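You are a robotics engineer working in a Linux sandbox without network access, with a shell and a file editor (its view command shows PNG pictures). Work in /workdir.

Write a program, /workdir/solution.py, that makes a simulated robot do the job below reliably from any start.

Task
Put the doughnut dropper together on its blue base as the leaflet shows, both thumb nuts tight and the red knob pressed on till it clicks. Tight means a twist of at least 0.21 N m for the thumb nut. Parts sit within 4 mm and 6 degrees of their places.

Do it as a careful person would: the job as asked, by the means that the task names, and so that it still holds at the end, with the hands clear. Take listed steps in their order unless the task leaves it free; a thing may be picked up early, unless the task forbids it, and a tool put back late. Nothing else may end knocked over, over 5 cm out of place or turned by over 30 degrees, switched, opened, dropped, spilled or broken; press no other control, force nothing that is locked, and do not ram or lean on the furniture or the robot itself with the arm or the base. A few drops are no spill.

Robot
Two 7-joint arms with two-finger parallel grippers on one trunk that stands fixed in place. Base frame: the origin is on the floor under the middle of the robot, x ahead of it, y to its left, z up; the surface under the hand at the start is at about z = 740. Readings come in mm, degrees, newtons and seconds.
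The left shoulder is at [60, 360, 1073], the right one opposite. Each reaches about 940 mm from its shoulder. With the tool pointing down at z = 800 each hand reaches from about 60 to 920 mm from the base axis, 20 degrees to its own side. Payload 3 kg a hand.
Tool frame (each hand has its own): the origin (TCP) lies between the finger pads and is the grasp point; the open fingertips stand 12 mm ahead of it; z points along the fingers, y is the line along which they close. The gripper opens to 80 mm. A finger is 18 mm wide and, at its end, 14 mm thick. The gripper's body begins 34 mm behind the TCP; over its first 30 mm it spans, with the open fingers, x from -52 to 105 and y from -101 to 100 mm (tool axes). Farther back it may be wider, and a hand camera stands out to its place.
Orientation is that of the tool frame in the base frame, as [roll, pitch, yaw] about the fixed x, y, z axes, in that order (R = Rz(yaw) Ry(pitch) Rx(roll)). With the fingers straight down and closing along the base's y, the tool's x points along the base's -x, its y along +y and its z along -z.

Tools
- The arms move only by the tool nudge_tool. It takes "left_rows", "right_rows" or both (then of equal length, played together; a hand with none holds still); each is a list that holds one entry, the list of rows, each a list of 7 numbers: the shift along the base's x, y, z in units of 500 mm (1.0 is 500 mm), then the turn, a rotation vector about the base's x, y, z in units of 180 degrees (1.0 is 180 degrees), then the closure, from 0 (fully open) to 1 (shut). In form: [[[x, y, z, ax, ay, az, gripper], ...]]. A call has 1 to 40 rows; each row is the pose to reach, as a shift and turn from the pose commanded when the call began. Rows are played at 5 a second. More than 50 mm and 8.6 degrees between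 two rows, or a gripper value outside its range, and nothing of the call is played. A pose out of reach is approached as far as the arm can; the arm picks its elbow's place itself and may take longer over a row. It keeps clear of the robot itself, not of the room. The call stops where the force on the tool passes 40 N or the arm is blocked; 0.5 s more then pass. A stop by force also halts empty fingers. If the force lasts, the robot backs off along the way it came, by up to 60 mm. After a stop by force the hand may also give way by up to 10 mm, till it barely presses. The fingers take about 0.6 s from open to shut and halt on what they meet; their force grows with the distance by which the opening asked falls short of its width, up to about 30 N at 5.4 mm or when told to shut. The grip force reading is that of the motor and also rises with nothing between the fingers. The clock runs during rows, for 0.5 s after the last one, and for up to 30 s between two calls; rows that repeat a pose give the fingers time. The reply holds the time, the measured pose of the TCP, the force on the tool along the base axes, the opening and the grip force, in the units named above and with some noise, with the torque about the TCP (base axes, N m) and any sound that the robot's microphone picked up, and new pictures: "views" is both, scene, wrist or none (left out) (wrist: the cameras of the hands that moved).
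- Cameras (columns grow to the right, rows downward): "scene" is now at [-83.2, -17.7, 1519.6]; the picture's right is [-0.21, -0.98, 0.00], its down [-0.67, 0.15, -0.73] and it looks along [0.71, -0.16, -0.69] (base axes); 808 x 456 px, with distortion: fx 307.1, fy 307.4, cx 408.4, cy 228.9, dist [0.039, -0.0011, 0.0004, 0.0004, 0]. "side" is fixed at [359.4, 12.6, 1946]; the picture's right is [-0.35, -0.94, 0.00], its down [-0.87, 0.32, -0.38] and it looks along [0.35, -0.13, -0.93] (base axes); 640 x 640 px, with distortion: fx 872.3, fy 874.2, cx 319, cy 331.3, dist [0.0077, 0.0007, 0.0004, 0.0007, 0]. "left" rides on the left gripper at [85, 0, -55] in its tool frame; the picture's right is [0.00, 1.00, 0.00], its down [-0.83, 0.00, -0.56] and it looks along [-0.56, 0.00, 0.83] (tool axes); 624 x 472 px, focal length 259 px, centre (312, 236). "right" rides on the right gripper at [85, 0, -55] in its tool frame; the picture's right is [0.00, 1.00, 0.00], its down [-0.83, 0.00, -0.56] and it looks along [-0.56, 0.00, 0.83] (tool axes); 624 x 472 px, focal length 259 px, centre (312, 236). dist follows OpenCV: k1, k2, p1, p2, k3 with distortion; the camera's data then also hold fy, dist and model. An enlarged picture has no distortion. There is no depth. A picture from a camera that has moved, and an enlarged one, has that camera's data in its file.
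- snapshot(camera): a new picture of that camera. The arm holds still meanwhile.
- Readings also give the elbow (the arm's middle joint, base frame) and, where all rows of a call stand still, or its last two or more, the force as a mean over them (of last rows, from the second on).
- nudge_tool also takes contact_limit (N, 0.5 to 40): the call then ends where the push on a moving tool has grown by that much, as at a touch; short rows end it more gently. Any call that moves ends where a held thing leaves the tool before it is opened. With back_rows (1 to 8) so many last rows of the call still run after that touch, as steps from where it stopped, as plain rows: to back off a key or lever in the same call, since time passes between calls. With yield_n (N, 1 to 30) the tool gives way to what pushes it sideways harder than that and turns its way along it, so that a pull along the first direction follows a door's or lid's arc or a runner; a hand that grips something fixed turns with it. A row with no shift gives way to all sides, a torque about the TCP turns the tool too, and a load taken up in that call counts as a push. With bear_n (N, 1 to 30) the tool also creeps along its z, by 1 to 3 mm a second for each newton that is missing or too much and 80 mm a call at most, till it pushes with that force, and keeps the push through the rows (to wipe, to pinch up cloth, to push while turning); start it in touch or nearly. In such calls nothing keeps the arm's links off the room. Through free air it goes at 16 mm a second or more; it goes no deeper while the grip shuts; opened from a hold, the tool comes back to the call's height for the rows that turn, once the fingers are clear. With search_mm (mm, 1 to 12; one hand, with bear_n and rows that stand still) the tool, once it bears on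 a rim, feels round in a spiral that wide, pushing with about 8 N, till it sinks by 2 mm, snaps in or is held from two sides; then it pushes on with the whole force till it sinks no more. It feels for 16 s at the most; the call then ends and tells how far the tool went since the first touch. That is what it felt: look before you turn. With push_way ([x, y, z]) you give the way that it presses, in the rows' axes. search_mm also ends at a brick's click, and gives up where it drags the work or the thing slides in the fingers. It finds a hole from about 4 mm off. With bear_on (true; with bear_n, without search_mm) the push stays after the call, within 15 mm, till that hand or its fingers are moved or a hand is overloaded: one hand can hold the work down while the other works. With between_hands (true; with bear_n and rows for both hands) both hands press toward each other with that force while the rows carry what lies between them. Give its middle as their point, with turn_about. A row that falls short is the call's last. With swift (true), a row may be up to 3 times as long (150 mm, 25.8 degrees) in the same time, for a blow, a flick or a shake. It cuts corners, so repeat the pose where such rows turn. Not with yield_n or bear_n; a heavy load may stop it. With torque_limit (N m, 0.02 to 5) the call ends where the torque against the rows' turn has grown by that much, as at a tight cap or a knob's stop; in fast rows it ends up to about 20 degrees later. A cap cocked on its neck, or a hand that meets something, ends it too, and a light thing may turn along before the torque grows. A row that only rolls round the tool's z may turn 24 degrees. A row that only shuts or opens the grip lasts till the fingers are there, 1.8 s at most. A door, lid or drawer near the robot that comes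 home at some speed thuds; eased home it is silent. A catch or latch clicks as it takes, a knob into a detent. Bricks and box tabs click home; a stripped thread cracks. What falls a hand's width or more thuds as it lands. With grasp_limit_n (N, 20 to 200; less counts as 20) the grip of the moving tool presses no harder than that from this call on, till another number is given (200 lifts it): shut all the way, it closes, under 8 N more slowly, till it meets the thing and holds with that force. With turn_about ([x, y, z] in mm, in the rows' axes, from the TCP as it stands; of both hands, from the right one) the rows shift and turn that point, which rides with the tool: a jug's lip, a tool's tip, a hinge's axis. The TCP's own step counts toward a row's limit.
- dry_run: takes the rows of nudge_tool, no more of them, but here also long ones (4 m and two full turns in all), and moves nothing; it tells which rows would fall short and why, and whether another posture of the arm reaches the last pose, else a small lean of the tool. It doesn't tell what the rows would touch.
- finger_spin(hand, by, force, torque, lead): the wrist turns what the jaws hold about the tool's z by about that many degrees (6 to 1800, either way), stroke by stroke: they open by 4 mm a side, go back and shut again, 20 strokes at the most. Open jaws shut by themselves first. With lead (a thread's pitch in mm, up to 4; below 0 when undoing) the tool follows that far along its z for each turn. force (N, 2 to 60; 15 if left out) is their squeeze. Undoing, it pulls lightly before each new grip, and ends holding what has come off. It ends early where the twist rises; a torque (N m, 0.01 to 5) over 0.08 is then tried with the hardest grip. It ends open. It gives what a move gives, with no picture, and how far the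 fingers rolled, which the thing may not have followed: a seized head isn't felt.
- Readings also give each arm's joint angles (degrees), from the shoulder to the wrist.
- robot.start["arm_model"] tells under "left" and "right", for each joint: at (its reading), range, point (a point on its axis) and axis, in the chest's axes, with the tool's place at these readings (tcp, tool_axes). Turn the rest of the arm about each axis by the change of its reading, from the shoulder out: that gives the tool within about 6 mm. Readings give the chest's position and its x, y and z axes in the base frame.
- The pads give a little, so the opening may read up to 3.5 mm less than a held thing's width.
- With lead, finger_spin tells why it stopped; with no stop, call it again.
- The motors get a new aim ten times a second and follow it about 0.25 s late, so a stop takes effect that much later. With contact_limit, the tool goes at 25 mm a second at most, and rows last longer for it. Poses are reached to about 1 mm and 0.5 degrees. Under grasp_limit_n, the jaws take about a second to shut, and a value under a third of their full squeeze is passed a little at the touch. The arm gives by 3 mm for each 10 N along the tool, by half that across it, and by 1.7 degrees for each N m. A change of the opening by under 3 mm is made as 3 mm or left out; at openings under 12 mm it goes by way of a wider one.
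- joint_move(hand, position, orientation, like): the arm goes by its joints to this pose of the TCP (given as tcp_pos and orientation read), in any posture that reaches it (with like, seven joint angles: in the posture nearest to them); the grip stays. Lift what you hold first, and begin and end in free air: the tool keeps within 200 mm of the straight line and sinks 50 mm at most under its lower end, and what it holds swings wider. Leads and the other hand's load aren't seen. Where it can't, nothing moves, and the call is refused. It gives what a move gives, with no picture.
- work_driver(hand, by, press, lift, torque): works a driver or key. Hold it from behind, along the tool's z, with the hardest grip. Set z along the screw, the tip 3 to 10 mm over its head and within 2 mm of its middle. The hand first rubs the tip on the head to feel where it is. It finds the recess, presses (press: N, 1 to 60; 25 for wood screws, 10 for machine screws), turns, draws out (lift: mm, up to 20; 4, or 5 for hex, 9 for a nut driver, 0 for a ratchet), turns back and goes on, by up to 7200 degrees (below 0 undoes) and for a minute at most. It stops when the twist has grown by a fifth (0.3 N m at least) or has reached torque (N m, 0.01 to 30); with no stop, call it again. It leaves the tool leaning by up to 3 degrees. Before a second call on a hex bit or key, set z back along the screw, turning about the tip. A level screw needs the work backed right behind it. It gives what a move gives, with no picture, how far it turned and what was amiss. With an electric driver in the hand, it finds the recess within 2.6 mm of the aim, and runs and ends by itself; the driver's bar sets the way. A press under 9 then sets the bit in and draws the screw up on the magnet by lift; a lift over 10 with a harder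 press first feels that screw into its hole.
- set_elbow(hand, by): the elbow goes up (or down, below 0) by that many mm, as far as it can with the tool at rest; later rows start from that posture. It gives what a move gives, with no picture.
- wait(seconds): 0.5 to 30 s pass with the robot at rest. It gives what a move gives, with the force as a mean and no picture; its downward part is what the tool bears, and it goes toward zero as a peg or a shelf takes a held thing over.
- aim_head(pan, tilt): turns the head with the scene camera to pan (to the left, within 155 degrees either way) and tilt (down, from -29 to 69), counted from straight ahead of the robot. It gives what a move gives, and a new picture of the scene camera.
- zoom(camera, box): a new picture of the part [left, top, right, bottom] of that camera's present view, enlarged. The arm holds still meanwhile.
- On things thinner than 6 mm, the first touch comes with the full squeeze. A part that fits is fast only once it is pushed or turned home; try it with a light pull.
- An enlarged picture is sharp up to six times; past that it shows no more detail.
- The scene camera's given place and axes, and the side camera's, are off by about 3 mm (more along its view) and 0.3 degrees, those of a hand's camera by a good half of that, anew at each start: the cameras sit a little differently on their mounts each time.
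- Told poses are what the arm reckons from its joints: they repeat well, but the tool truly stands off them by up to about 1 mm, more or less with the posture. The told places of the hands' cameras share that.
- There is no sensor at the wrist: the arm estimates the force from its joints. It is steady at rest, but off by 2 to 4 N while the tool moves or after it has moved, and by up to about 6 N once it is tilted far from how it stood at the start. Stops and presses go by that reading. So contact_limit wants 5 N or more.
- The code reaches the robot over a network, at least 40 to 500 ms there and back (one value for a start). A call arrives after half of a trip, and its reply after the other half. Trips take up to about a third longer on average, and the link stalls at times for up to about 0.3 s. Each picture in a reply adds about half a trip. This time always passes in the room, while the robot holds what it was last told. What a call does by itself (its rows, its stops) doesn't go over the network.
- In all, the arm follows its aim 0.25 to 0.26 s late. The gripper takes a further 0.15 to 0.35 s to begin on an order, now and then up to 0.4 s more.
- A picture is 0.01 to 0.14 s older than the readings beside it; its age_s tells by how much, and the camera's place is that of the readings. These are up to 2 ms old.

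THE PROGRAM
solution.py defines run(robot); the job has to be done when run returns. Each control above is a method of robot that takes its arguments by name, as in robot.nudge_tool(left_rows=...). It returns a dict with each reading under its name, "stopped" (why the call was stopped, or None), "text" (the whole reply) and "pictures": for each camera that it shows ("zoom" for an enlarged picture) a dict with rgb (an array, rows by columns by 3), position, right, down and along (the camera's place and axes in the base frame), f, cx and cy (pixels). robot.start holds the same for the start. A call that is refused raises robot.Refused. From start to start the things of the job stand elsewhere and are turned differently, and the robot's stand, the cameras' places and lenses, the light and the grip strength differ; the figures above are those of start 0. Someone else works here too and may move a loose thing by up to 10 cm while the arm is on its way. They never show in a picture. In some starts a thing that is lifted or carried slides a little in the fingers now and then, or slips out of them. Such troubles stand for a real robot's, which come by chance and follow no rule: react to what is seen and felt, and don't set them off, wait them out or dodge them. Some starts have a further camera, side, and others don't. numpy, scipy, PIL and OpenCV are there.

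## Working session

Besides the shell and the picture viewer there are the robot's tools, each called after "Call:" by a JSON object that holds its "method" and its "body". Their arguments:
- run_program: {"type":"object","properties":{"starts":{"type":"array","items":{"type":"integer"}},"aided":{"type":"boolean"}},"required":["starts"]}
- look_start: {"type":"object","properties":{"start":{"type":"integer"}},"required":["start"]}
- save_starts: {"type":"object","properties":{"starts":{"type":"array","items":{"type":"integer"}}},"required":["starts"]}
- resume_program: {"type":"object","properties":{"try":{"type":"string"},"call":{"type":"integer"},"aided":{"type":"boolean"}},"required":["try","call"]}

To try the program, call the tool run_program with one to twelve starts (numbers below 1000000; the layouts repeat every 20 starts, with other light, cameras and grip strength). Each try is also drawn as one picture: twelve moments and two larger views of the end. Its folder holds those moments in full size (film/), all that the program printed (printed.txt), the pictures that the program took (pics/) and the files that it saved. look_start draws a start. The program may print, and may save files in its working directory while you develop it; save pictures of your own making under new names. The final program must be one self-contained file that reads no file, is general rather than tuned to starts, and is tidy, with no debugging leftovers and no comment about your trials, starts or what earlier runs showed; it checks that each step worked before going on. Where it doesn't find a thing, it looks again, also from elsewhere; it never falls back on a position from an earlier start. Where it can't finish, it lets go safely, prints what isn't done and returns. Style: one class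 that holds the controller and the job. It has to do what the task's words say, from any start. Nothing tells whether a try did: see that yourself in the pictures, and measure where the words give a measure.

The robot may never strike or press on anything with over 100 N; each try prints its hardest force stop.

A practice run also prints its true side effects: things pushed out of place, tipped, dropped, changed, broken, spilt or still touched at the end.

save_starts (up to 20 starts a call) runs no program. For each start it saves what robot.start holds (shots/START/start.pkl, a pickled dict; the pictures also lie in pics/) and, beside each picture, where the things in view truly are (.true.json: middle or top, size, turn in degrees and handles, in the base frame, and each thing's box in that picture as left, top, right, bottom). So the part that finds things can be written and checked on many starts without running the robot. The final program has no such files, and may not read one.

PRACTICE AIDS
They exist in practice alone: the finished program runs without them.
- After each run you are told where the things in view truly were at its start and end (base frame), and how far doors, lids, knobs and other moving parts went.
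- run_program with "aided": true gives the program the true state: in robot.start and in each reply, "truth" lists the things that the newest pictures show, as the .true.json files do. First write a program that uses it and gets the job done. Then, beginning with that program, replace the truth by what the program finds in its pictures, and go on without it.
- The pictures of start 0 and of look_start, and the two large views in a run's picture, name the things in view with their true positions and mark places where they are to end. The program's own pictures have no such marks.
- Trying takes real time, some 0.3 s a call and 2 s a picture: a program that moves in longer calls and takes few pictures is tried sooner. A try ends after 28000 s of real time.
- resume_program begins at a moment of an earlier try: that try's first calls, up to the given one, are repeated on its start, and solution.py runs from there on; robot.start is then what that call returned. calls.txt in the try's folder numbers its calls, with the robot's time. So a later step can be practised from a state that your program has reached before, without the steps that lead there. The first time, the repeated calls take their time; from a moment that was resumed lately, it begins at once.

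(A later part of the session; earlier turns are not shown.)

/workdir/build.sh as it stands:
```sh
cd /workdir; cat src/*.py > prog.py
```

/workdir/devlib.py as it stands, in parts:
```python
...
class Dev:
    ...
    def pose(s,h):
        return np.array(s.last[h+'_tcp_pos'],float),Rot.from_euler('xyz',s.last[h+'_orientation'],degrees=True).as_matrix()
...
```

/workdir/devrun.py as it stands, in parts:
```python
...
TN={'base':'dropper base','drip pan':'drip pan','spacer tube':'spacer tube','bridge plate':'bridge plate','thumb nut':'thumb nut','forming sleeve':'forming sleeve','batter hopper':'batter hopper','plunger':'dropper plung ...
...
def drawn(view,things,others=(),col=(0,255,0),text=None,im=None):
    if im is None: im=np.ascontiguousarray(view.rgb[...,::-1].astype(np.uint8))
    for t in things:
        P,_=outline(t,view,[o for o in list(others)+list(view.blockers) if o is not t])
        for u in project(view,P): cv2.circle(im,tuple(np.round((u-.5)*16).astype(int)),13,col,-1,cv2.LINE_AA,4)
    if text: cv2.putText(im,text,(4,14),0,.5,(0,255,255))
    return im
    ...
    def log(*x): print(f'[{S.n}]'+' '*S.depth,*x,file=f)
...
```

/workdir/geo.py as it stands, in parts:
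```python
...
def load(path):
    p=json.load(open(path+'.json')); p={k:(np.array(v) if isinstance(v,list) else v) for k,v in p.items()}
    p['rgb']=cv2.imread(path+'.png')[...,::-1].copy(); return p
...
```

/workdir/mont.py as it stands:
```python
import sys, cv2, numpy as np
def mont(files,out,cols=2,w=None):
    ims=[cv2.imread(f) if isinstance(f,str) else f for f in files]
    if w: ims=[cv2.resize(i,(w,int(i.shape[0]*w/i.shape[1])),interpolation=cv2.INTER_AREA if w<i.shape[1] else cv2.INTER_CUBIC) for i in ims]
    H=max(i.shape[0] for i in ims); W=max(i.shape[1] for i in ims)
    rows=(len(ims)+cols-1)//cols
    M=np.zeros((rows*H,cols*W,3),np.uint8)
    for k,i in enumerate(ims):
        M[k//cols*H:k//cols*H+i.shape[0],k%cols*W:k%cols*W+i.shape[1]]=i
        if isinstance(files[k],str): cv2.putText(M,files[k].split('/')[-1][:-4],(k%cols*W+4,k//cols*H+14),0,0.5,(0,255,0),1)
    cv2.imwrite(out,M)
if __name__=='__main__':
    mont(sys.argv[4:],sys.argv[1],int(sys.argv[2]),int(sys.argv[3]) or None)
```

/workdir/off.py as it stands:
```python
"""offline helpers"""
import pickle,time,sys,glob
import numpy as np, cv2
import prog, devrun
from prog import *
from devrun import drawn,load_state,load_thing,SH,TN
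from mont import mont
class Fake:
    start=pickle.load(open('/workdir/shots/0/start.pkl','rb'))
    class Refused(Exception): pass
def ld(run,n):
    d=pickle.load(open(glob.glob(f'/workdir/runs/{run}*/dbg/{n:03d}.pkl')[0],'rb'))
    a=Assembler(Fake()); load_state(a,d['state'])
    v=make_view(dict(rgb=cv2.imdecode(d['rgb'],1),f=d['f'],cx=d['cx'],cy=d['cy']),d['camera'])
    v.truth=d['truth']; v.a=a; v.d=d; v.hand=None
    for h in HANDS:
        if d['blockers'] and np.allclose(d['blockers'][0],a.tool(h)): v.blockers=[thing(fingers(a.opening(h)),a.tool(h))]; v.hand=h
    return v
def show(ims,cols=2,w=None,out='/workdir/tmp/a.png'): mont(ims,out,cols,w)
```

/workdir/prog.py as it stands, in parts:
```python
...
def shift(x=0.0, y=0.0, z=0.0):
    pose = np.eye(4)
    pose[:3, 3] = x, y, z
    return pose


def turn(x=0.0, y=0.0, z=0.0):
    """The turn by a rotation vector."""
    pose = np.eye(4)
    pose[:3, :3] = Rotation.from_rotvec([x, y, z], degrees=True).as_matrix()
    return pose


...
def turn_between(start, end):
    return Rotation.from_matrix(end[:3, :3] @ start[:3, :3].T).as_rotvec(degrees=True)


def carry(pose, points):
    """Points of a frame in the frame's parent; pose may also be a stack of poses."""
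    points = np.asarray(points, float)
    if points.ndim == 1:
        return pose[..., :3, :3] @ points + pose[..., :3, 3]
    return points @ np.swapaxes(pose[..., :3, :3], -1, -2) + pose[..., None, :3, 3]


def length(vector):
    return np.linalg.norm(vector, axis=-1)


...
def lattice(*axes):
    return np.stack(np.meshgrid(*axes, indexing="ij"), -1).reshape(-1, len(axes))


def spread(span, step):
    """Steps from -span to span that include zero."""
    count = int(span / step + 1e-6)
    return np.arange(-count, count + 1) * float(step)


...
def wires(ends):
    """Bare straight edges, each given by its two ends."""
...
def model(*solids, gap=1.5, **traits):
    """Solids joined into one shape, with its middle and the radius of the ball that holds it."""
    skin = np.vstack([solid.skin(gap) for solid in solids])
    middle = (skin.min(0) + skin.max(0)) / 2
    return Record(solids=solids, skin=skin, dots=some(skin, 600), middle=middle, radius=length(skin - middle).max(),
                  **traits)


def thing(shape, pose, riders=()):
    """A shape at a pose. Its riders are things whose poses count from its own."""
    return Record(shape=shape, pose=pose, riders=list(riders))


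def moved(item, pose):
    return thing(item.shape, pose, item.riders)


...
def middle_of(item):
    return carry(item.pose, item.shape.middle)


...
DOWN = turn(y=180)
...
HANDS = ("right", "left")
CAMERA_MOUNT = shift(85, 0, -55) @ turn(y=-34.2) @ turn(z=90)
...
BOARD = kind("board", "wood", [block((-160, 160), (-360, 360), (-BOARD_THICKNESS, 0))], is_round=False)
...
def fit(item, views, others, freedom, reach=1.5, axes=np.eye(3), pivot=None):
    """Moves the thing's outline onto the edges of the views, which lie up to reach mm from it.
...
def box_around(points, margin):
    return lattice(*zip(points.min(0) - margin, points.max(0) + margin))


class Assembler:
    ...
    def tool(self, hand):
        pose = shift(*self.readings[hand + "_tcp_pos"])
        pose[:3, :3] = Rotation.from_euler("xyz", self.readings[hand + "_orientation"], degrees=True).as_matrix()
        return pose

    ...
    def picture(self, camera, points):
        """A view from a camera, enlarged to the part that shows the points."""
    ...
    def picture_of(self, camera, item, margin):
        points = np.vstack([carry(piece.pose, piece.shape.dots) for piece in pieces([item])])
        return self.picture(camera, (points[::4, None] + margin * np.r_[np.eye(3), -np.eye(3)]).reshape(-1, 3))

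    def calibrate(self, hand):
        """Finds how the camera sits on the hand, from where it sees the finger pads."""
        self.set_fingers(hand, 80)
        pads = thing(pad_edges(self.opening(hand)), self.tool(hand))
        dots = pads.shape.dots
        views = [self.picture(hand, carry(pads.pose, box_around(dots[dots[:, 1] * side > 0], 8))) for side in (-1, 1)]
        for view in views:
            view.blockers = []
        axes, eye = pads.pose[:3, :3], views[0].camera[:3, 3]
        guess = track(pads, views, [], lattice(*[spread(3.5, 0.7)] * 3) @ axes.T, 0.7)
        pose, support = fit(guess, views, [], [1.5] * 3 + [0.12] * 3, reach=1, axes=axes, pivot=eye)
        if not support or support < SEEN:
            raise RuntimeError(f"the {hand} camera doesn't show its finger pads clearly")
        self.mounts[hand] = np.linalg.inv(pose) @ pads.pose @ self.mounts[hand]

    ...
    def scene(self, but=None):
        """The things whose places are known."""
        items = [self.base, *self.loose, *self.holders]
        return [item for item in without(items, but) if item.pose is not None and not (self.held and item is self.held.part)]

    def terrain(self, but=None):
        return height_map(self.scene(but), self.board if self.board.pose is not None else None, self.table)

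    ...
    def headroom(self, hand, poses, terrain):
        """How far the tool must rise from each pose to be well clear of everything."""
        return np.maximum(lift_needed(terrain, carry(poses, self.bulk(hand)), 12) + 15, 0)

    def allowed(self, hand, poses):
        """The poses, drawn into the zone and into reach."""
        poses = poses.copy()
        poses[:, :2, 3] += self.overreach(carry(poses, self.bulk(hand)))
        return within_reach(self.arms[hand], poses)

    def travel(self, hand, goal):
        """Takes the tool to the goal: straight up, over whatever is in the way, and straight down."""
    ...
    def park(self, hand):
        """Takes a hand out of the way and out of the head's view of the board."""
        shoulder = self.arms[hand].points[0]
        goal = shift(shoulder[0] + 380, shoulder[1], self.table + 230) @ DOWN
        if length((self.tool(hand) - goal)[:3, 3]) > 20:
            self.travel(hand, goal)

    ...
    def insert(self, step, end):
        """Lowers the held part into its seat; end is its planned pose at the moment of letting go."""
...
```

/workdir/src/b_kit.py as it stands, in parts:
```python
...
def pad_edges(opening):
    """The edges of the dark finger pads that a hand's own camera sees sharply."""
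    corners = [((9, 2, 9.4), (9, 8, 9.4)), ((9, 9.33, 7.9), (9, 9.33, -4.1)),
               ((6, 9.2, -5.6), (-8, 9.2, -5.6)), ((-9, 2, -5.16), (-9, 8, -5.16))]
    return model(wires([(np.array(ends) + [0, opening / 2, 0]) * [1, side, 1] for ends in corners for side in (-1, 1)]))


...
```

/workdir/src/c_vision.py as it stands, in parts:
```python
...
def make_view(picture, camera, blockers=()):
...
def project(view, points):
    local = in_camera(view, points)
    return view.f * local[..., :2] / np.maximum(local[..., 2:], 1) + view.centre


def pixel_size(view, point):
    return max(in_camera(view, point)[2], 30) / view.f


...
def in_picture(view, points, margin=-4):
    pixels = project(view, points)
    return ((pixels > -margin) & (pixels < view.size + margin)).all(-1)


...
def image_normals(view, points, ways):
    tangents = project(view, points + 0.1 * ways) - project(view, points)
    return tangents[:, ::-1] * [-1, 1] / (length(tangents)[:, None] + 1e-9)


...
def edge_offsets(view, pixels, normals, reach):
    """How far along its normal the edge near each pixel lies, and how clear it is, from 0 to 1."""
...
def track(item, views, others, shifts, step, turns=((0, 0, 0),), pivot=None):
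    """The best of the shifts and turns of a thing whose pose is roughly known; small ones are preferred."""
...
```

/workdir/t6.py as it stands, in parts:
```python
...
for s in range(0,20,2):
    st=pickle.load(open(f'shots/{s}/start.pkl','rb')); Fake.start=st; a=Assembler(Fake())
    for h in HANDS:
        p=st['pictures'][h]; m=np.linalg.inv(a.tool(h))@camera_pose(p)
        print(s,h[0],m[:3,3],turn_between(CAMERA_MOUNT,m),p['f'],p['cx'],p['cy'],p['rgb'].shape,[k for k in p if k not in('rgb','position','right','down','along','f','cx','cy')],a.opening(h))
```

View /workdir/tmp/a.png

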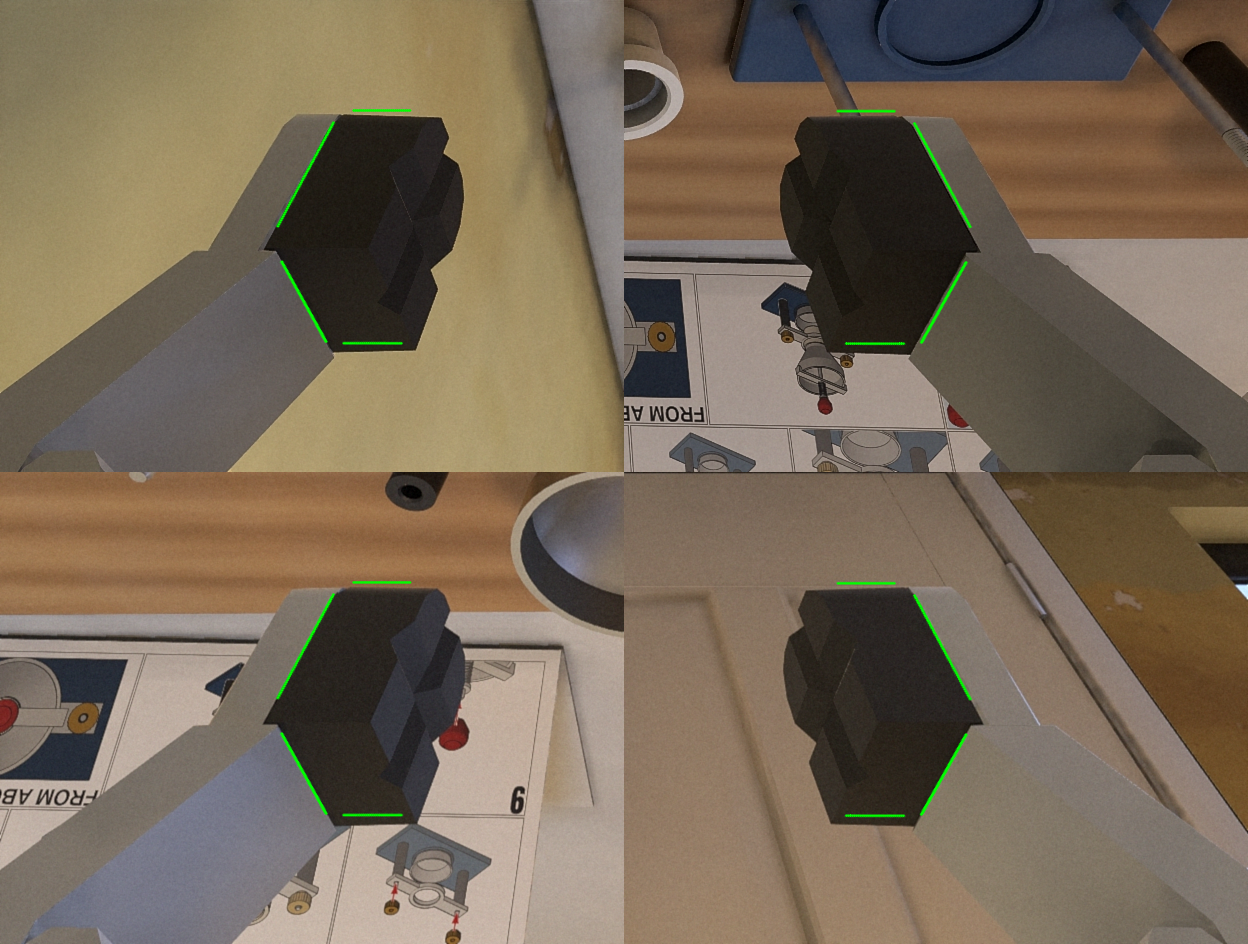

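```bash
cd /workdir && timeout 300 python3 m4.py 2>&1 | tail -32; cat m3.py | head -50
```

```text
(239, 92) [ 9.   49.38  9.31]
(173, 92) [ 9.   38.92  9.29]
(283, 178) [ 9.   49.34 -5.68]
(242, 245) [-9.   48.84 -5.4 ]
(188, 244) [-9.   40.51 -5.26]
(270, 92) [ 9.   54.3   9.32]
(321, 179) [ 9.   54.51 -5.82]
(497, 303) [ 10.5   65.49 -22.33]
med res [0.51, 0.45, 1.42, 0.95, 0.26, 1.23]
[ 9.36 49.31 49.35 -0.48 -5.31 53.33]
med res [0.42, 0.15]
0 [ 0.3   0.86  1.64  0.02  0.01 -0.06] [0.21 1.17 1.64 0.09 0.13 0.04]
med res [0.15, 0.2]
5 [ 0.97  1.11 -0.41 -0.03  0.   -0.03] [ 0.75  1.49 -0.7   0.1   0.13 -0.01]
med res [0.3, 0.18]
14 [-0.02  0.3   0.94 -0.08 -0.    0.  ] [-0.2   0.42 -0.12 -0.09  0.05  0.15]
[[ 0.43  0.94  1.61 -0.01  0.01 -0.01]
 [ 1.16  1.16 -0.54 -0.04 -0.01 -0.01]
 [ 0.18  0.34  0.82 -0.06  0.    0.01]]
[-0.24 -0.01  0.32 -0.   -0.   -0.  ] [-0.5  -0.21  0.66  0.   -0.    0.  ] [1.37 0.96 1.49 0.06 0.01 0.03] [3.36 2.37 3.98 0.18 0.03 0.08]
from fitlib import *
from mont import mont
np.set_printoptions(precision=2,suppress=True,linewidth=150)
A=np.radians(34.2); MOUNT=np.array([[0,1,0],[-np.cos(A),0,-np.sin(A)],[-np.sin(A),0,np.cos(A)]])
def camtool(v):
    R=np.array([v['right'],v['down'],v['along']]).T@MOUNT
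    return v['position']-R@[85,0,-55],R
def variant(v,mode):
    v=dict(v)
    p,R=camtool(v)
    if mode=='cam': v['tcp']=(p,R)
    if mode in('tcp','mix'):
        if mode=='tcp': R=v['tcp'][1]
        p=v['tcp'][0]; v['tcp']=(p,R); v['position']=p+R@[85,0,-55]; v['right'],v['down'],v['along']=MOUNT@R.T
    return v
if __name__=='__main__':
  out={}
  for st,b in ((0,[746,-130,1]),(5,[776,-120,0]),(14,[746,-122,-1])):
    L=pickle.load(open(f'runs/006_start{st}/log.pkl','rb'))
    print(np.array([camtool(v)[0]-v['tcp'][0] for v in L[4:22:2]]).T)
    print(np.array([Rot.from_matrix(camtool(v)[1]@v['tcp'][1].T).as_rotvec(degrees=True) for v in L[4:22:2]]).T)
    for mode in ('cam','tcp'):
        V=[variant(v,mode) for v in L if v['tag']=='post']
        def model(x,i):
            v=corrected(V[i],x[:6]); bx,by,yaw,half,zt,rt=x[6:]
            P,T=circle([0,half*(1 if i%2==0 else -1),zt],rt,32)
            Q=rz(yaw); return v,P@Q.T+[bx,by,0],T@Q.T
        x=bundle(V,model,[0]*6+b+[80.5,863,3],reaches=(30,25,15,10,6,3,3),prior=lambda x:np.r_[x[:3]/4,x[3:6]/.4])
        print(st,mode,x); out[st,mode]=x
  pickle.dump(out,open('tmp/cal.pkl','wb'))
```

View /workdir/tmp/a.png

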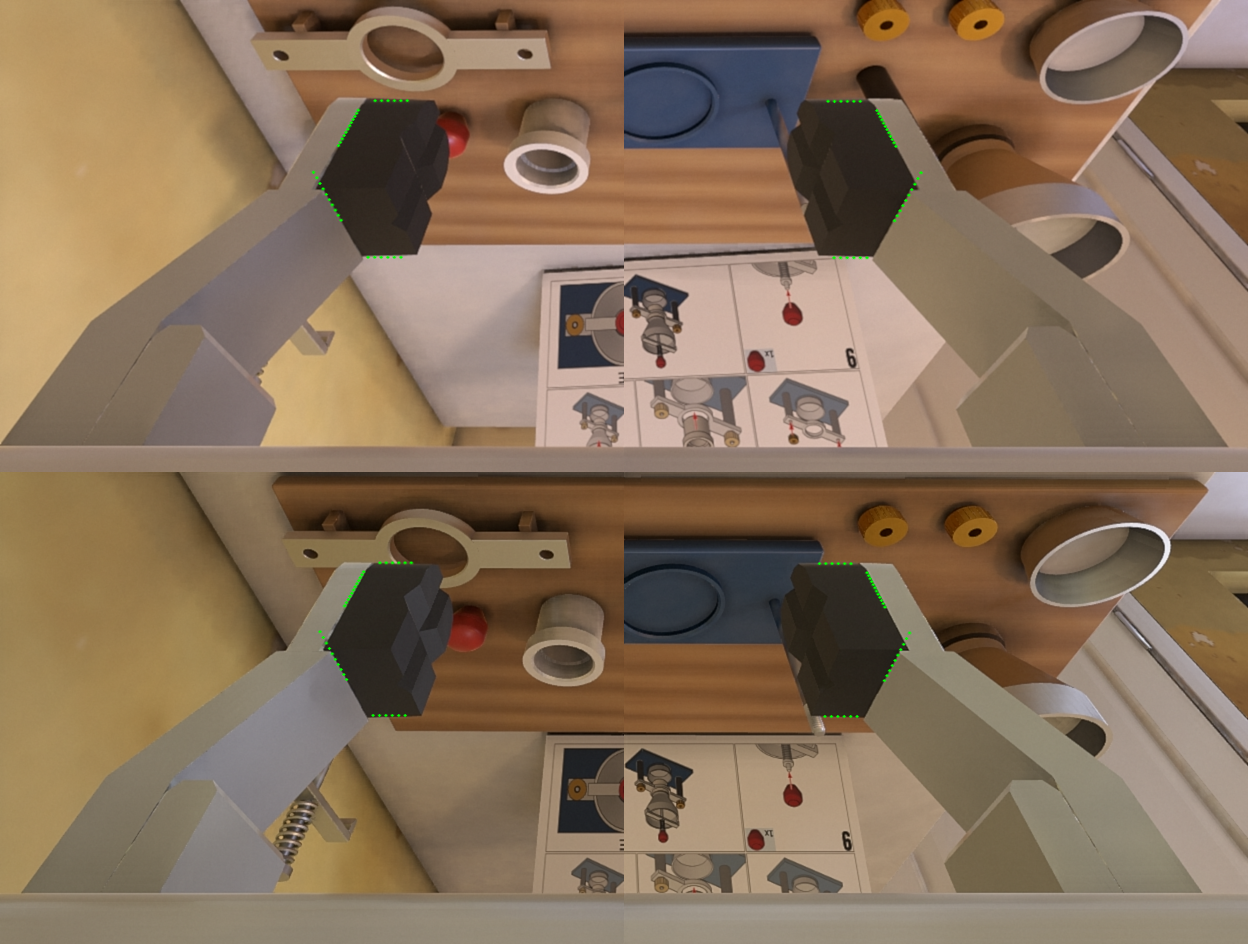

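```bash
cd /workdir && cat > t8.py <<'E'
from off import *
from scipy.optimize import least_squares
np.set_printoptions(precision=2)
C0=np.array([((9, 2, 9.4), (9, 8, 9.4)), ((9, 9.33, 7.9), (9, 9.33, -4.1)),((6, 9.26, -5.63), (-8, 8.87, -5.42)), ((-9, 2, -5.3), (-9, 8, -5.3))],float)
def pts(C,op=80):
    P=[];T=[];I=[]
    for s in(-1,1):
        for k,(a,b) in enumerate(C):
            a=(a+[0,op/2,0])*[1,s,1]; b=(b+[0,op/2,0])*[1,s,1]; t=np.linspace(0,1,12)[:,None]
            P.append(a+(b-a)*t); T.append(np.tile((b-a)/length(b-a),(12,1))); I+= [k]*12
    return np.vstack(P),np.vstack(T),np.array(I)
sets=[]
for s in range(20):
    st=pickle.load(open(f'shots/{s}/start.pkl','rb'))
    for h in HANDS: sets.append((f'{s}{h[0]}',[make_view(st['pictures'][h],CAMERA_MOUNT)]))
for ns,nm in (((2,3),'Z1r'),((5,6),'Z1l')):
    V=[ld('015',n) for n in ns]
    for v in V: v.camera=CAMERA_MOUNT
    sets.append((nm,V))
for st in (0,5,14):
    L=pickle.load(open(f'runs/006_start{st}/log.pkl','rb')); sets.append((f'Z{st}r',[make_view(L[k],CAMERA_MOUNT) for k in(2,3)]))
def solve(V,C):
    item=thing(model(wires([((e+[0,40,0])*[1,s,1]) for e in C for s in(-1,1)])),np.eye(4))
    g=track(item,V,[],lattice(*[spread(4.2,.7)]*3),.7); x=g.pose[:3,3].copy()
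    P,T,I=pts(C)
    for reach in (1.3,1,.7):
        obs=[]
        for v in V:
            k=in_picture(v,P+x); u=project(v,P[k]+x); n=image_normals(v,P[k]+x,T[k]); px=pixel_size(v,P.mean(0))
            o,c=edge_offsets(v,u,n,max(2,reach/px)); obs.append((v,k,u+n*o[:,None],n,c,px))
        f=lambda x:np.concatenate([((project(v,P[k]+x)-t)*n).sum(1)*px*c for v,k,t,n,c,px in obs])
        x=least_squares(f,x,loss='soft_l1',f_scale=.3).x
    sg=np.concatenate([np.where(P[k][:,1]>0,1,-1) for v,k,*_ in obs]); ii=np.concatenate([I[k] for v,k,*_ in obs]); r=f(x)*sg
    return x,np.array([np.median(r[ii==k]) for k in range(4)]),obs
R=[]
for nm,V in sets:
    x,r,obs=solve(V,C0); R.append(np.r_[x,r]); print(nm,x,r)
R=np.array(R); print(np.median(R[:40],0),R[:40].mean(0),R[:40].std(0))
E
python3 t8.py
```

```text
0r [-0.88 -0.97 -1.14] [-0.2   0.25 -0.24 -0.07]
0l [0.38 0.92 0.34] [-0.09  0.22 -0.23 -0.18]
1r [-0.6  -0.23 -0.23] [-0.15  0.23 -0.22 -0.07]
1l [-0.52  0.   -0.38] [-0.13  0.27 -0.26 -0.07]
2r [-0.5  -0.75 -0.27] [-0.24  0.23 -0.21 -0.07]
2l [-4.61 -1.38  3.92] [-0.05  0.25 -0.32 -0.16]
3r [ 2.08 -0.03 -1.22] [-0.26  0.3  -0.28 -0.08]
3l [-3.    0.8   4.41] [-0.13  0.27 -0.26 -0.13]
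4r [-0.56  0.34  0.08] [-0.27  0.31 -0.28 -0.05]
4l [ 2.38 -0.79 -0.32] [-0.2   0.31 -0.32 -0.08]
5r [-1.54 -1.21  0.89] [-0.13  0.26 -0.27 -0.07]
5l [ 0.06 -0.75 -1.1 ] [-0.23  0.32 -0.28 -0.06]
6r [ 1.15  0.67 -0.22] [-0.14  0.24 -0.27 -0.14]
6l [ 1.51 -1.5  -2.74] [-0.05  0.23 -0.29 -0.1 ]
7r [-0.8  -0.09  0.21] [-0.22  0.23 -0.24 -0.07]
7l [-1.59 -0.94  2.65] [-0.21  0.22 -0.25 -0.14]
8r [-0.25 -1.42  0.5 ] [-0.2   0.31 -0.31 -0.04]
8l [-2.2  -2.04  0.36] [-0.1   0.25 -0.29 -0.09]
9r [-1.93  1.02  2.06] [ 0.07  0.18 -0.29 -0.17]
9l [-0.11 -0.33 -0.24] [-0.12  0.21 -0.31 -0.24]
10r [ 1.4  -0.66  0.03] [-0.16  0.28 -0.29 -0.1 ]
10l [-0.93  2.5  -0.82] [-0.15  0.3  -0.25 -0.04]
11r [-3.26  0.36  1.31] [-0.26  0.28 -0.23 -0.09]
11l [ 0.36 -0.92 -2.06] [-0.13  0.25 -0.32 -0.12]
12r [-1.   -0.69 -1.52] [-0.16  0.21 -0.23 -0.14]
12l [-4.39 -0.55  2.08] [-0.06  0.22 -0.25 -0.23]
13r [-2.42 -1.67  3.43] [-0.09  0.27 -0.26 -0.1 ]
13l [ 0.18 -0.07 -0.57] [-0.31  0.29 -0.24  0.03]
14r [-0.63 -0.4  -0.39] [-0.31  0.26 -0.25 -0.07]
14l [ 0.52 -1.27 -0.37] [-0.24  0.17 -0.22 -0.18]
15r [-1.69  1.82  1.03] [-0.11  0.25 -0.25 -0.07]
15l [0.16 0.76 1.39] [-0.09  0.24 -0.33 -0.15]
16r [0.42 1.3  2.06] [-0.12  0.3  -0.27 -0.1 ]
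16l [-1.76  0.26  1.5 ] [-0.22  0.22 -0.21 -0.04]
17r [ 1.24 -0.76 -2.21] [-0.13  0.22 -0.3  -0.12]
17l [-0.05  2.18 -1.07] [-0.14  0.26 -0.29 -0.11]
18r [ 1.29  0.37 -0.48] [-0.16  0.24 -0.31 -0.08]
18l [ 2.95  0.52 -2.72] [-0.18  0.28 -0.32 -0.14]
19r [1.46 0.53 0.08] [-0.07  0.24 -0.27 -0.07]
19l [ 0.68 -0.19 -1.64] [-0.06  0.23 -0.33 -0.18]
Z1r [-0.42 -0.22 -0.33] [-0.01  0.17 -0.3  -0.23]
Z1l [-0.24 -0.01 -0.51] [-0.01  0.17 -0.32 -0.21]
Z0r [-0.69 -0.95 -1.28] [-0.13  0.21 -0.28 -0.13]
Z5r [-1.34 -1.2   0.76] [-0.09  0.21 -0.31 -0.18]
Z14r [-0.38 -0.4  -0.55] [-0.09  0.23 -0.33 -0.13]
[-0.38 -0.21 -0.22 -0.14  0.25 -0.27 -0.1 ] [-0.42 -0.13  0.17 -0.16  0.25 -0.27 -0.1 ] [1.69 1.03 1.66 0.08 0.04 0.03 0.05]
```

```bash
cd /workdir && cat > t9.py <<'E'
exec(open('t8.py').read().split("R=[]")[0])
def mk(q): return np.array([((8.6, 2, q[0]), (8.6, 8, q[0])), ((8.6, q[1], 7.9), (8.6, q[1], -4.1)),((6, q[2], -5.6), (-8, q[2]+q[4], -5.6)), ((-9.4, 2, q[3]), (-9.4, 8, q[3]))],float)
def stat(q):
    R=np.array([np.r_[solve(V,mk(q))[:2]] for nm,V in sets]); return R
q=np.array([9.4,9.3,9.2,-5.3,-.2])
for it in range(3):
    R=stat(q); f0=np.r_[R[:,3:].mean(0)*10,R[:40,[0,2]].mean(0)]; print(q,R[:40].mean(0),R[40:].mean(0))
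    J=np.array([(lambda R:np.r_[R[:,3:].mean(0)*10,R[:40,[0,2]].mean(0)])(stat(q+.15*e))-f0 for e in np.eye(5)[:4]]).T/.15
    q[:4]-=np.linalg.lstsq(J,f0,rcond=None)[0]
R=stat(q); print(q,R[:40].mean(0),R[:40].std(0)); print(R[40:])
E
timeout 550 python3 t9.py
```

```text
[ 9.4  9.3  9.2 -5.3 -0.2] [-0.11 -0.13  0.24 -0.15  0.33 -0.31 -0.14] [-0.28 -0.55 -0.31 -0.07  0.26 -0.34 -0.21]
[ 8.81  9.54  9.05 -5.79 -0.2 ] [ 0.09 -0.13  0.46 -0.02 -0.01  0.02  0.02] [-0.12 -0.55 -0.06  0.08 -0.04  0.01 -0.06]
[ 9.19  9.53  8.72 -5.39 -0.2 ] [ 0.08 -0.13  0.09 -0.02  0.02 -0.01 -0.01] [-0.14 -0.55 -0.43  0.08 -0.02 -0.02 -0.09]
[ 9.35  9.61  8.61 -5.25 -0.2 ] [-0.02 -0.13 -0.   -0.01  0.    0.   -0.  ] [1.69 1.03 1.65 0.07 0.02 0.02 0.06]
[[-0.06 -0.22 -0.47  0.15 -0.05 -0.   -0.12]
 [ 0.13 -0.01 -0.65  0.18 -0.06  0.   -0.11]
 [-0.31 -0.94 -1.42  0.07 -0.03  0.02 -0.05]
 [-0.95 -1.2   0.62  0.05 -0.03 -0.02 -0.08]
 [ 0.02 -0.39 -0.69  0.05 -0.01 -0.01 -0.05]]
```

```bash
cd /workdir && python3 - <<'E'
p='src/b_kit.py'; s=open(p).read()
s=s.replace('''    corners = [((9, 2, 9.4), (9, 8, 9.4)), ((9, 9.33, 7.9), (9, 9.33, -4.1)),
               ((6, 9.2, -5.6), (-8, 9.2, -5.6)), ((-9, 2, -5.16), (-9, 8, -5.16))]''','''    corners = [((8.6, 1, 9.25), (8.6, 8, 9.25)), ((8.6, 9.63, 7.9), (8.6, 9.63, -4.1)),
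               ((6, 8.6, -5.6), (-8, 8.4, -5.6)), ((-9.4, 1, -5.33), (-9.4, 7.5, -5.33))]''')
open(p,'w').write(s)
E
bash build.sh; cat > t5.py <<'E'
from off import *
ims=[];M={}
for ns in ((2,3),(5,6)):
    views=[ld('015',n) for n in ns]; a=views[0].a; hand=views[0].hand
    for v in views: v.blockers=[]
    pads=thing(pad_edges(80),a.tool(hand)); axes,eye=pads.pose[:3,:3],views[0].camera[:3,3]
    t=time.time()
    guess = track(pads, views, [], lattice(*[spread(5.6, 0.7)] * 3) @ axes.T, 0.7)
    pose, support = fit(guess, views, [], [1.5] * 3 + [0.12] * 3, reach=1, axes=axes, pivot=eye)
    m=np.linalg.inv(pose) @ pads.pose @ CAMERA_MOUNT; M[hand]=(m,a)
    print(hand,(guess.pose-pads.pose)[:3,3],support,np.round((m-CAMERA_MOUNT)[:3,3],2).tolist(),np.round(turn_between(CAMERA_MOUNT,m),2).tolist(),time.time()-t)
views=[ld('015',n) for n in (12,14)]; a=views[0].a
for v in views:
    v.camera=v.camera@np.linalg.inv(v.a.mounts['right'])@M['right'][0]
    t=time.time()
    shifts = lattice(spread(24, 2), spread(24, 2), spread(12, 2))
    guess = track(a.base, [v], a.scene(a.base), shifts, 2, [(0, 0, x) for x in spread(3, 1.5)])
    pose, support = fit(guess, [v], a.scene(a.base), [5, 5, 5, 0.2, .2, 3], reach=3)
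    print(support,guess.pose[:3,3],pose[:3,3],turn_between(np.eye(4),pose),views[0].truth['dropper base'],time.time()-t)
    ims+=[drawn(v,[moved(a.base,pose)])]
show(ims,2,936)
E
python3 t5.py
```

```text
right [-0.  -0.   0.7] 1.0 [0.08, 0.21, 0.4] [0.03, 0.02, -0.02] 0.10263633728027344
left [0.  0.  0.7] 0.9948453903198242 [-0.11, -0.01, 0.59] [-0.0, 0.02, 0.0] 0.10012960433959961
0.9183751344680786 [ 762.4 -127.7  754.1] [ 762.7 -127.4  753.9] [ 0.2 -0.1  0.6] [{'name': 'dropper base', 'centre': [762.0, -128.0, 807.0], 'size': [210.0, 110.0, 111.0], 'yaw': -89.0, 'tilt': 0, 'foot_top_z': [752.0, 863.0]}] 0.43876147270202637
0.8434919714927673 [ 760.4 -127.7  750.1] [ 762.  -128.1  752.8] [0.1 0.  0.5] [{'name': 'dropper base', 'centre': [762.0, -128.0, 807.0], 'size': [210.0, 110.0, 111.0], 'yaw': -89.0, 'tilt': 0, 'foot_top_z': [752.0, 863.0]}] 0.43811655044555664
```

View /workdir/tmp/a.png

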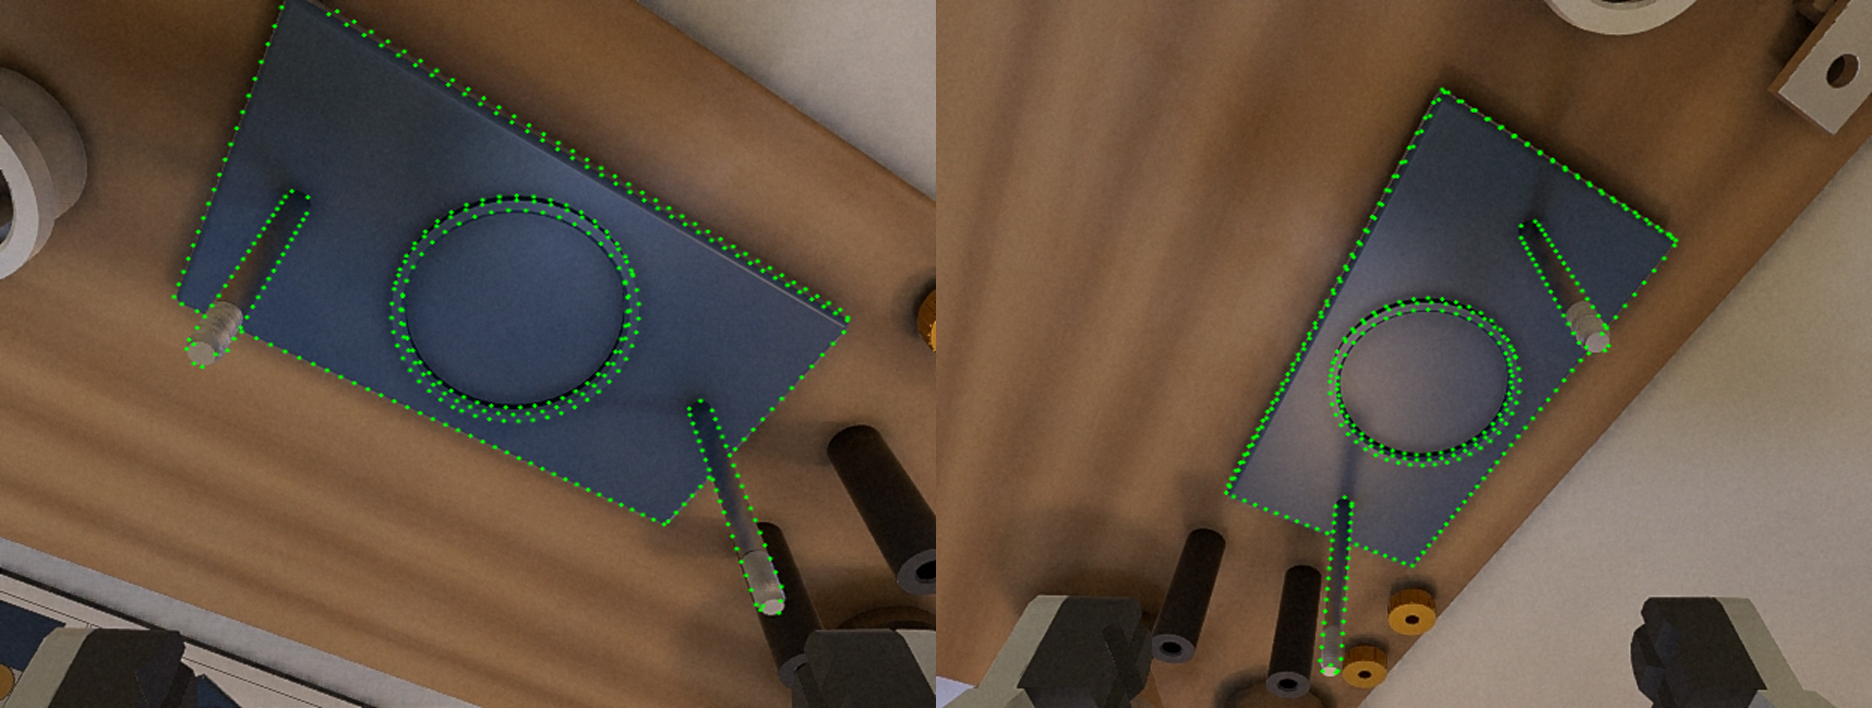

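```bash
cd /workdir && python3 - <<'E'
p='src/e_job.py'; s=open(p).read()
s=s.replace("lattice(*[spread(3.5, 0.7)] * 3)","lattice(*[spread(5.6, 0.7)] * 3)")
s=s.replace("self.table + 230) @ DOWN","self.table + 400) @ DOWN")
open(p,'w').write(s)
E
bash build.sh
cat > solution.py <<'E'
import sys; sys.path.insert(0,'/workdir')
import devrun
from prog import *
def act(a,log):
    for h in HANDS: a.calibrate(h)
    T={t['name']:t for t in a.robot.start['truth']}
    for h in HANDS: a.park(h)
    b=T['dropper base']; a.base.pose=shift(*b['centre'][:2],752)@turn(z=b['yaw']+90)
    a.board.pose=a.base.pose@shift(60,0,0)
    for p in a.loose:
        ts=[t for t in a.robot.start['truth'] if t['name']==devrun.TN[p.shape.name]]
        k=[q for q in a.loose if q.shape is p.shape]; t=ts[[q is p for q in k].index(True)]
        p.pose=shift(*t['centre'][:2],t['foot_top_z'][0])@turn(z=t['yaw']+90)
    a.picture('scene',box_around(carry(a.board.pose,BOARD.skin),50))
    pan=a.loose[0]
    def look(item,yaw,lean,dist,zooms=()):
        R=turn(z=yaw)@turn(y=lean)@DOWN
        pose=shift(*middle_of(item))@R@shift(*-CAMERA_MOUNT[:3,3])@CAMERA_MOUNT@shift(z=-dist)@np.linalg.inv(CAMERA_MOUNT)
        pose[2,3]+=a.headroom(H,pose,a.terrain())
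        a.travel(H,a.allowed(H,pose[None])[0]); a.picture_of(H,item,12)
        for z in zooms: a.picture(H,box_around(carry(item.pose,np.array([z])),12))
    H='right'
    for yaw,lean in((0,0),(90,0),(180,0),(-90,0),(0,20),(180,-15)):
        look(a.base,yaw,lean,230,[(55,105,10),(-55,-105,10),(0,40,17)] if lean==0 and yaw in(0,90) else ())
    a.park('right'); H='left'
    for yaw,lean in((0,0),(90,0),(-90,0),(180,-25),(180,-40)): look(pan,yaw,lean,150)
    a.park('left')
def run(robot): devrun.run(robot,action=act)
E
```

```text
(no output)
```

Call:
{"method": "run_program", "body": {"starts": [1,3], "aided": true}}

```text
start 1: the program ran to its end; ended at 87 s after 45 calls; force stops 0; side effects: none; picture: runs/016_start1/film.png
truly, at the start (base frame, mm): dropper base middle [762.0, -128.0, 807.0], turned -89.0 degrees; drip pan middle [709.0, 162.0, 764.0], turned -89.0 degrees; bridge plate middle [706.0, -383.0, 770.0], turned -89.0 degrees; forming sleeve middle [798.0, -298.0, 774.0], turned -89.0 degrees; batter hopper middle [834.0, 128.0, 795.0], turned -89.0 degrees; dropper plunger middle [824.0, -452.0, 839.0], turned 1.0 degrees; spacer tube middle [750.0, 27.0, 787.0], turned -89.0 degrees; spacer tube middle [810.0, 28.0, 787.0], turned -89.0 degrees; plunger knob middle [799.0, -378.0, 766.0], turned -179.0 degrees; thumb nut middle [685.0, 71.0, 760.0], turned -179.0 degrees; thumb nut middle [685.0, 11.0, 760.0], turned -179.0 degrees
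truly, at the end (base frame, mm): dropper base middle [762.0, -128.0, 807.0], turned -89.0 degrees; drip pan middle [709.0, 162.0, 764.0], turned -89.0 degrees; bridge plate middle [706.0, -383.0, 770.0], turned -89.0 degrees; forming sleeve middle [798.0, -298.0, 774.0], turned -89.0 degrees; batter hopper middle [834.0, 128.0, 795.0], turned -89.0 degrees; dropper plunger middle [824.0, -452.0, 839.0], turned 1.0 degrees; spacer tube middle [750.0, 27.0, 787.0], turned -89.0 degrees; spacer tube middle [810.0, 28.0, 787.0], turned -89.0 degrees; plunger knob middle [799.0, -378.0, 766.0], turned -179.0 degrees; thumb nut middle [685.0, 71.0, 760.0], turned -179.0 degrees; thumb nut middle [685.0, 11.0, 760.0], turned -179.0 degrees

start 3: the program ran to its end; ended at 96 s after 45 calls; force stops 0; side effects: none; picture: runs/016_start3/film.png
truly, at the start (base frame, mm): dropper base middle [772.0, -133.0, 807.0], turned -89.0 degrees; drip pan middle [717.0, 156.0, 764.0], turned -89.0 degrees; bridge plate middle [719.0, -389.0, 770.0], turned -89.0 degrees; forming sleeve middle [810.0, -302.0, 774.0], turned -89.0 degrees; batter hopper middle [843.0, 123.0, 795.0], turned -89.0 degrees; dropper plunger middle [838.0, -457.0, 839.0], turned 1.0 degrees; spacer tube middle [760.0, 22.0, 787.0], turned -89.0 degrees; spacer tube middle [820.0, 23.0, 787.0], turned -89.0 degrees; plunger knob middle [812.0, -382.0, 766.0], turned -179.0 degrees; thumb nut middle [694.0, 66.0, 760.0], turned -179.0 degrees; thumb nut middle [695.0, 6.0, 760.0], turned -179.0 degrees
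truly, at the end (base frame, mm): dropper base middle [772.0, -133.0, 807.0], turned -89.0 degrees; drip pan middle [717.0, 156.0, 764.0], turned -89.0 degrees; bridge plate middle [719.0, -389.0, 770.0], turned -89.0 degrees; forming sleeve middle [810.0, -302.0, 774.0], turned -89.0 degrees; batter hopper middle [843.0, 123.0, 795.0], turned -89.0 degrees; dropper plunger middle [838.0, -457.0, 839.0], turned 1.0 degrees; spacer tube middle [760.0, 22.0, 787.0], turned -89.0 degrees; spacer tube middle [820.0, 23.0, 787.0], turned -89.0 degrees; plunger knob middle [812.0, -382.0, 766.0], turned -179.0 degrees; thumb nut middle [694.0, 66.0, 760.0], turned -179.0 degrees; thumb nut middle [695.0, 6.0, 760.0], turned -179.0 degrees
```

```bash
cd /workdir && grep -E "fit|->|CRASH|TRUTH|Error" runs/016_*/out.txt | cut -c1-200; ls runs/016_start1/dbg/*.pkl | xargs -n1 basename | tr '\n' ' '; python3 - <<'E'
from off import *
ns=sorted(int(f[-7:-4]) for f in glob.glob('runs/016_start1/dbg/*.pkl'))
ims=[]
for n in ns[4:]:
    v=ld('016_start1',n); ims.append(drawn(v,[],text=str(n)))
show(ims[:18],4,480)
E
```

```text
runs/016_start1/out.txt:[3]     fit pads [2, 3] sup 0.99 [ 521.8 -393.7 1053.6] tilt 179.7 d [ 0.1 -0.2 -0.3] 
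runs/016_start1/out.txt:[3]   -> [0.07, 0.21, 0.41]
runs/016_start1/out.txt:[6]     fit pads [5, 6] sup 1.0 [ 603.7  206.9 1063.1] tilt 180.0 d [-0.1  0.  -0.1] 
runs/016_start1/out.txt:[6]   -> [-0.12, -0.01, 0.59]
runs/016_start3/out.txt:[3]     fit pads [2, 3] sup 0.98 [ 454.6 -257.2 1007.4] tilt 180.0 d [ 0.2 -0.  -0. ] 
runs/016_start3/out.txt:[3]   -> [-2.67, 0.03, 1.36]
runs/016_start3/out.txt:[6]     fit pads [5, 6] sup 1.0 [ 507.6  167.3 1088.7] tilt 179.9 d [-0.4  0.   0. ] 
runs/016_start3/out.txt:[6]   -> [2.42, -0.72, -4.22]
002.pkl 003.pkl 005.pkl 006.pkl 009.pkl 011.pkl 012.pkl 013.pkl 014.pkl 016.pkl 017.pkl 018.pkl 019.pkl 021.pkl 025.pkl 027.pkl 030.pkl 034.pkl 036.pkl 039.pkl 041.pkl 043.pkl 
```

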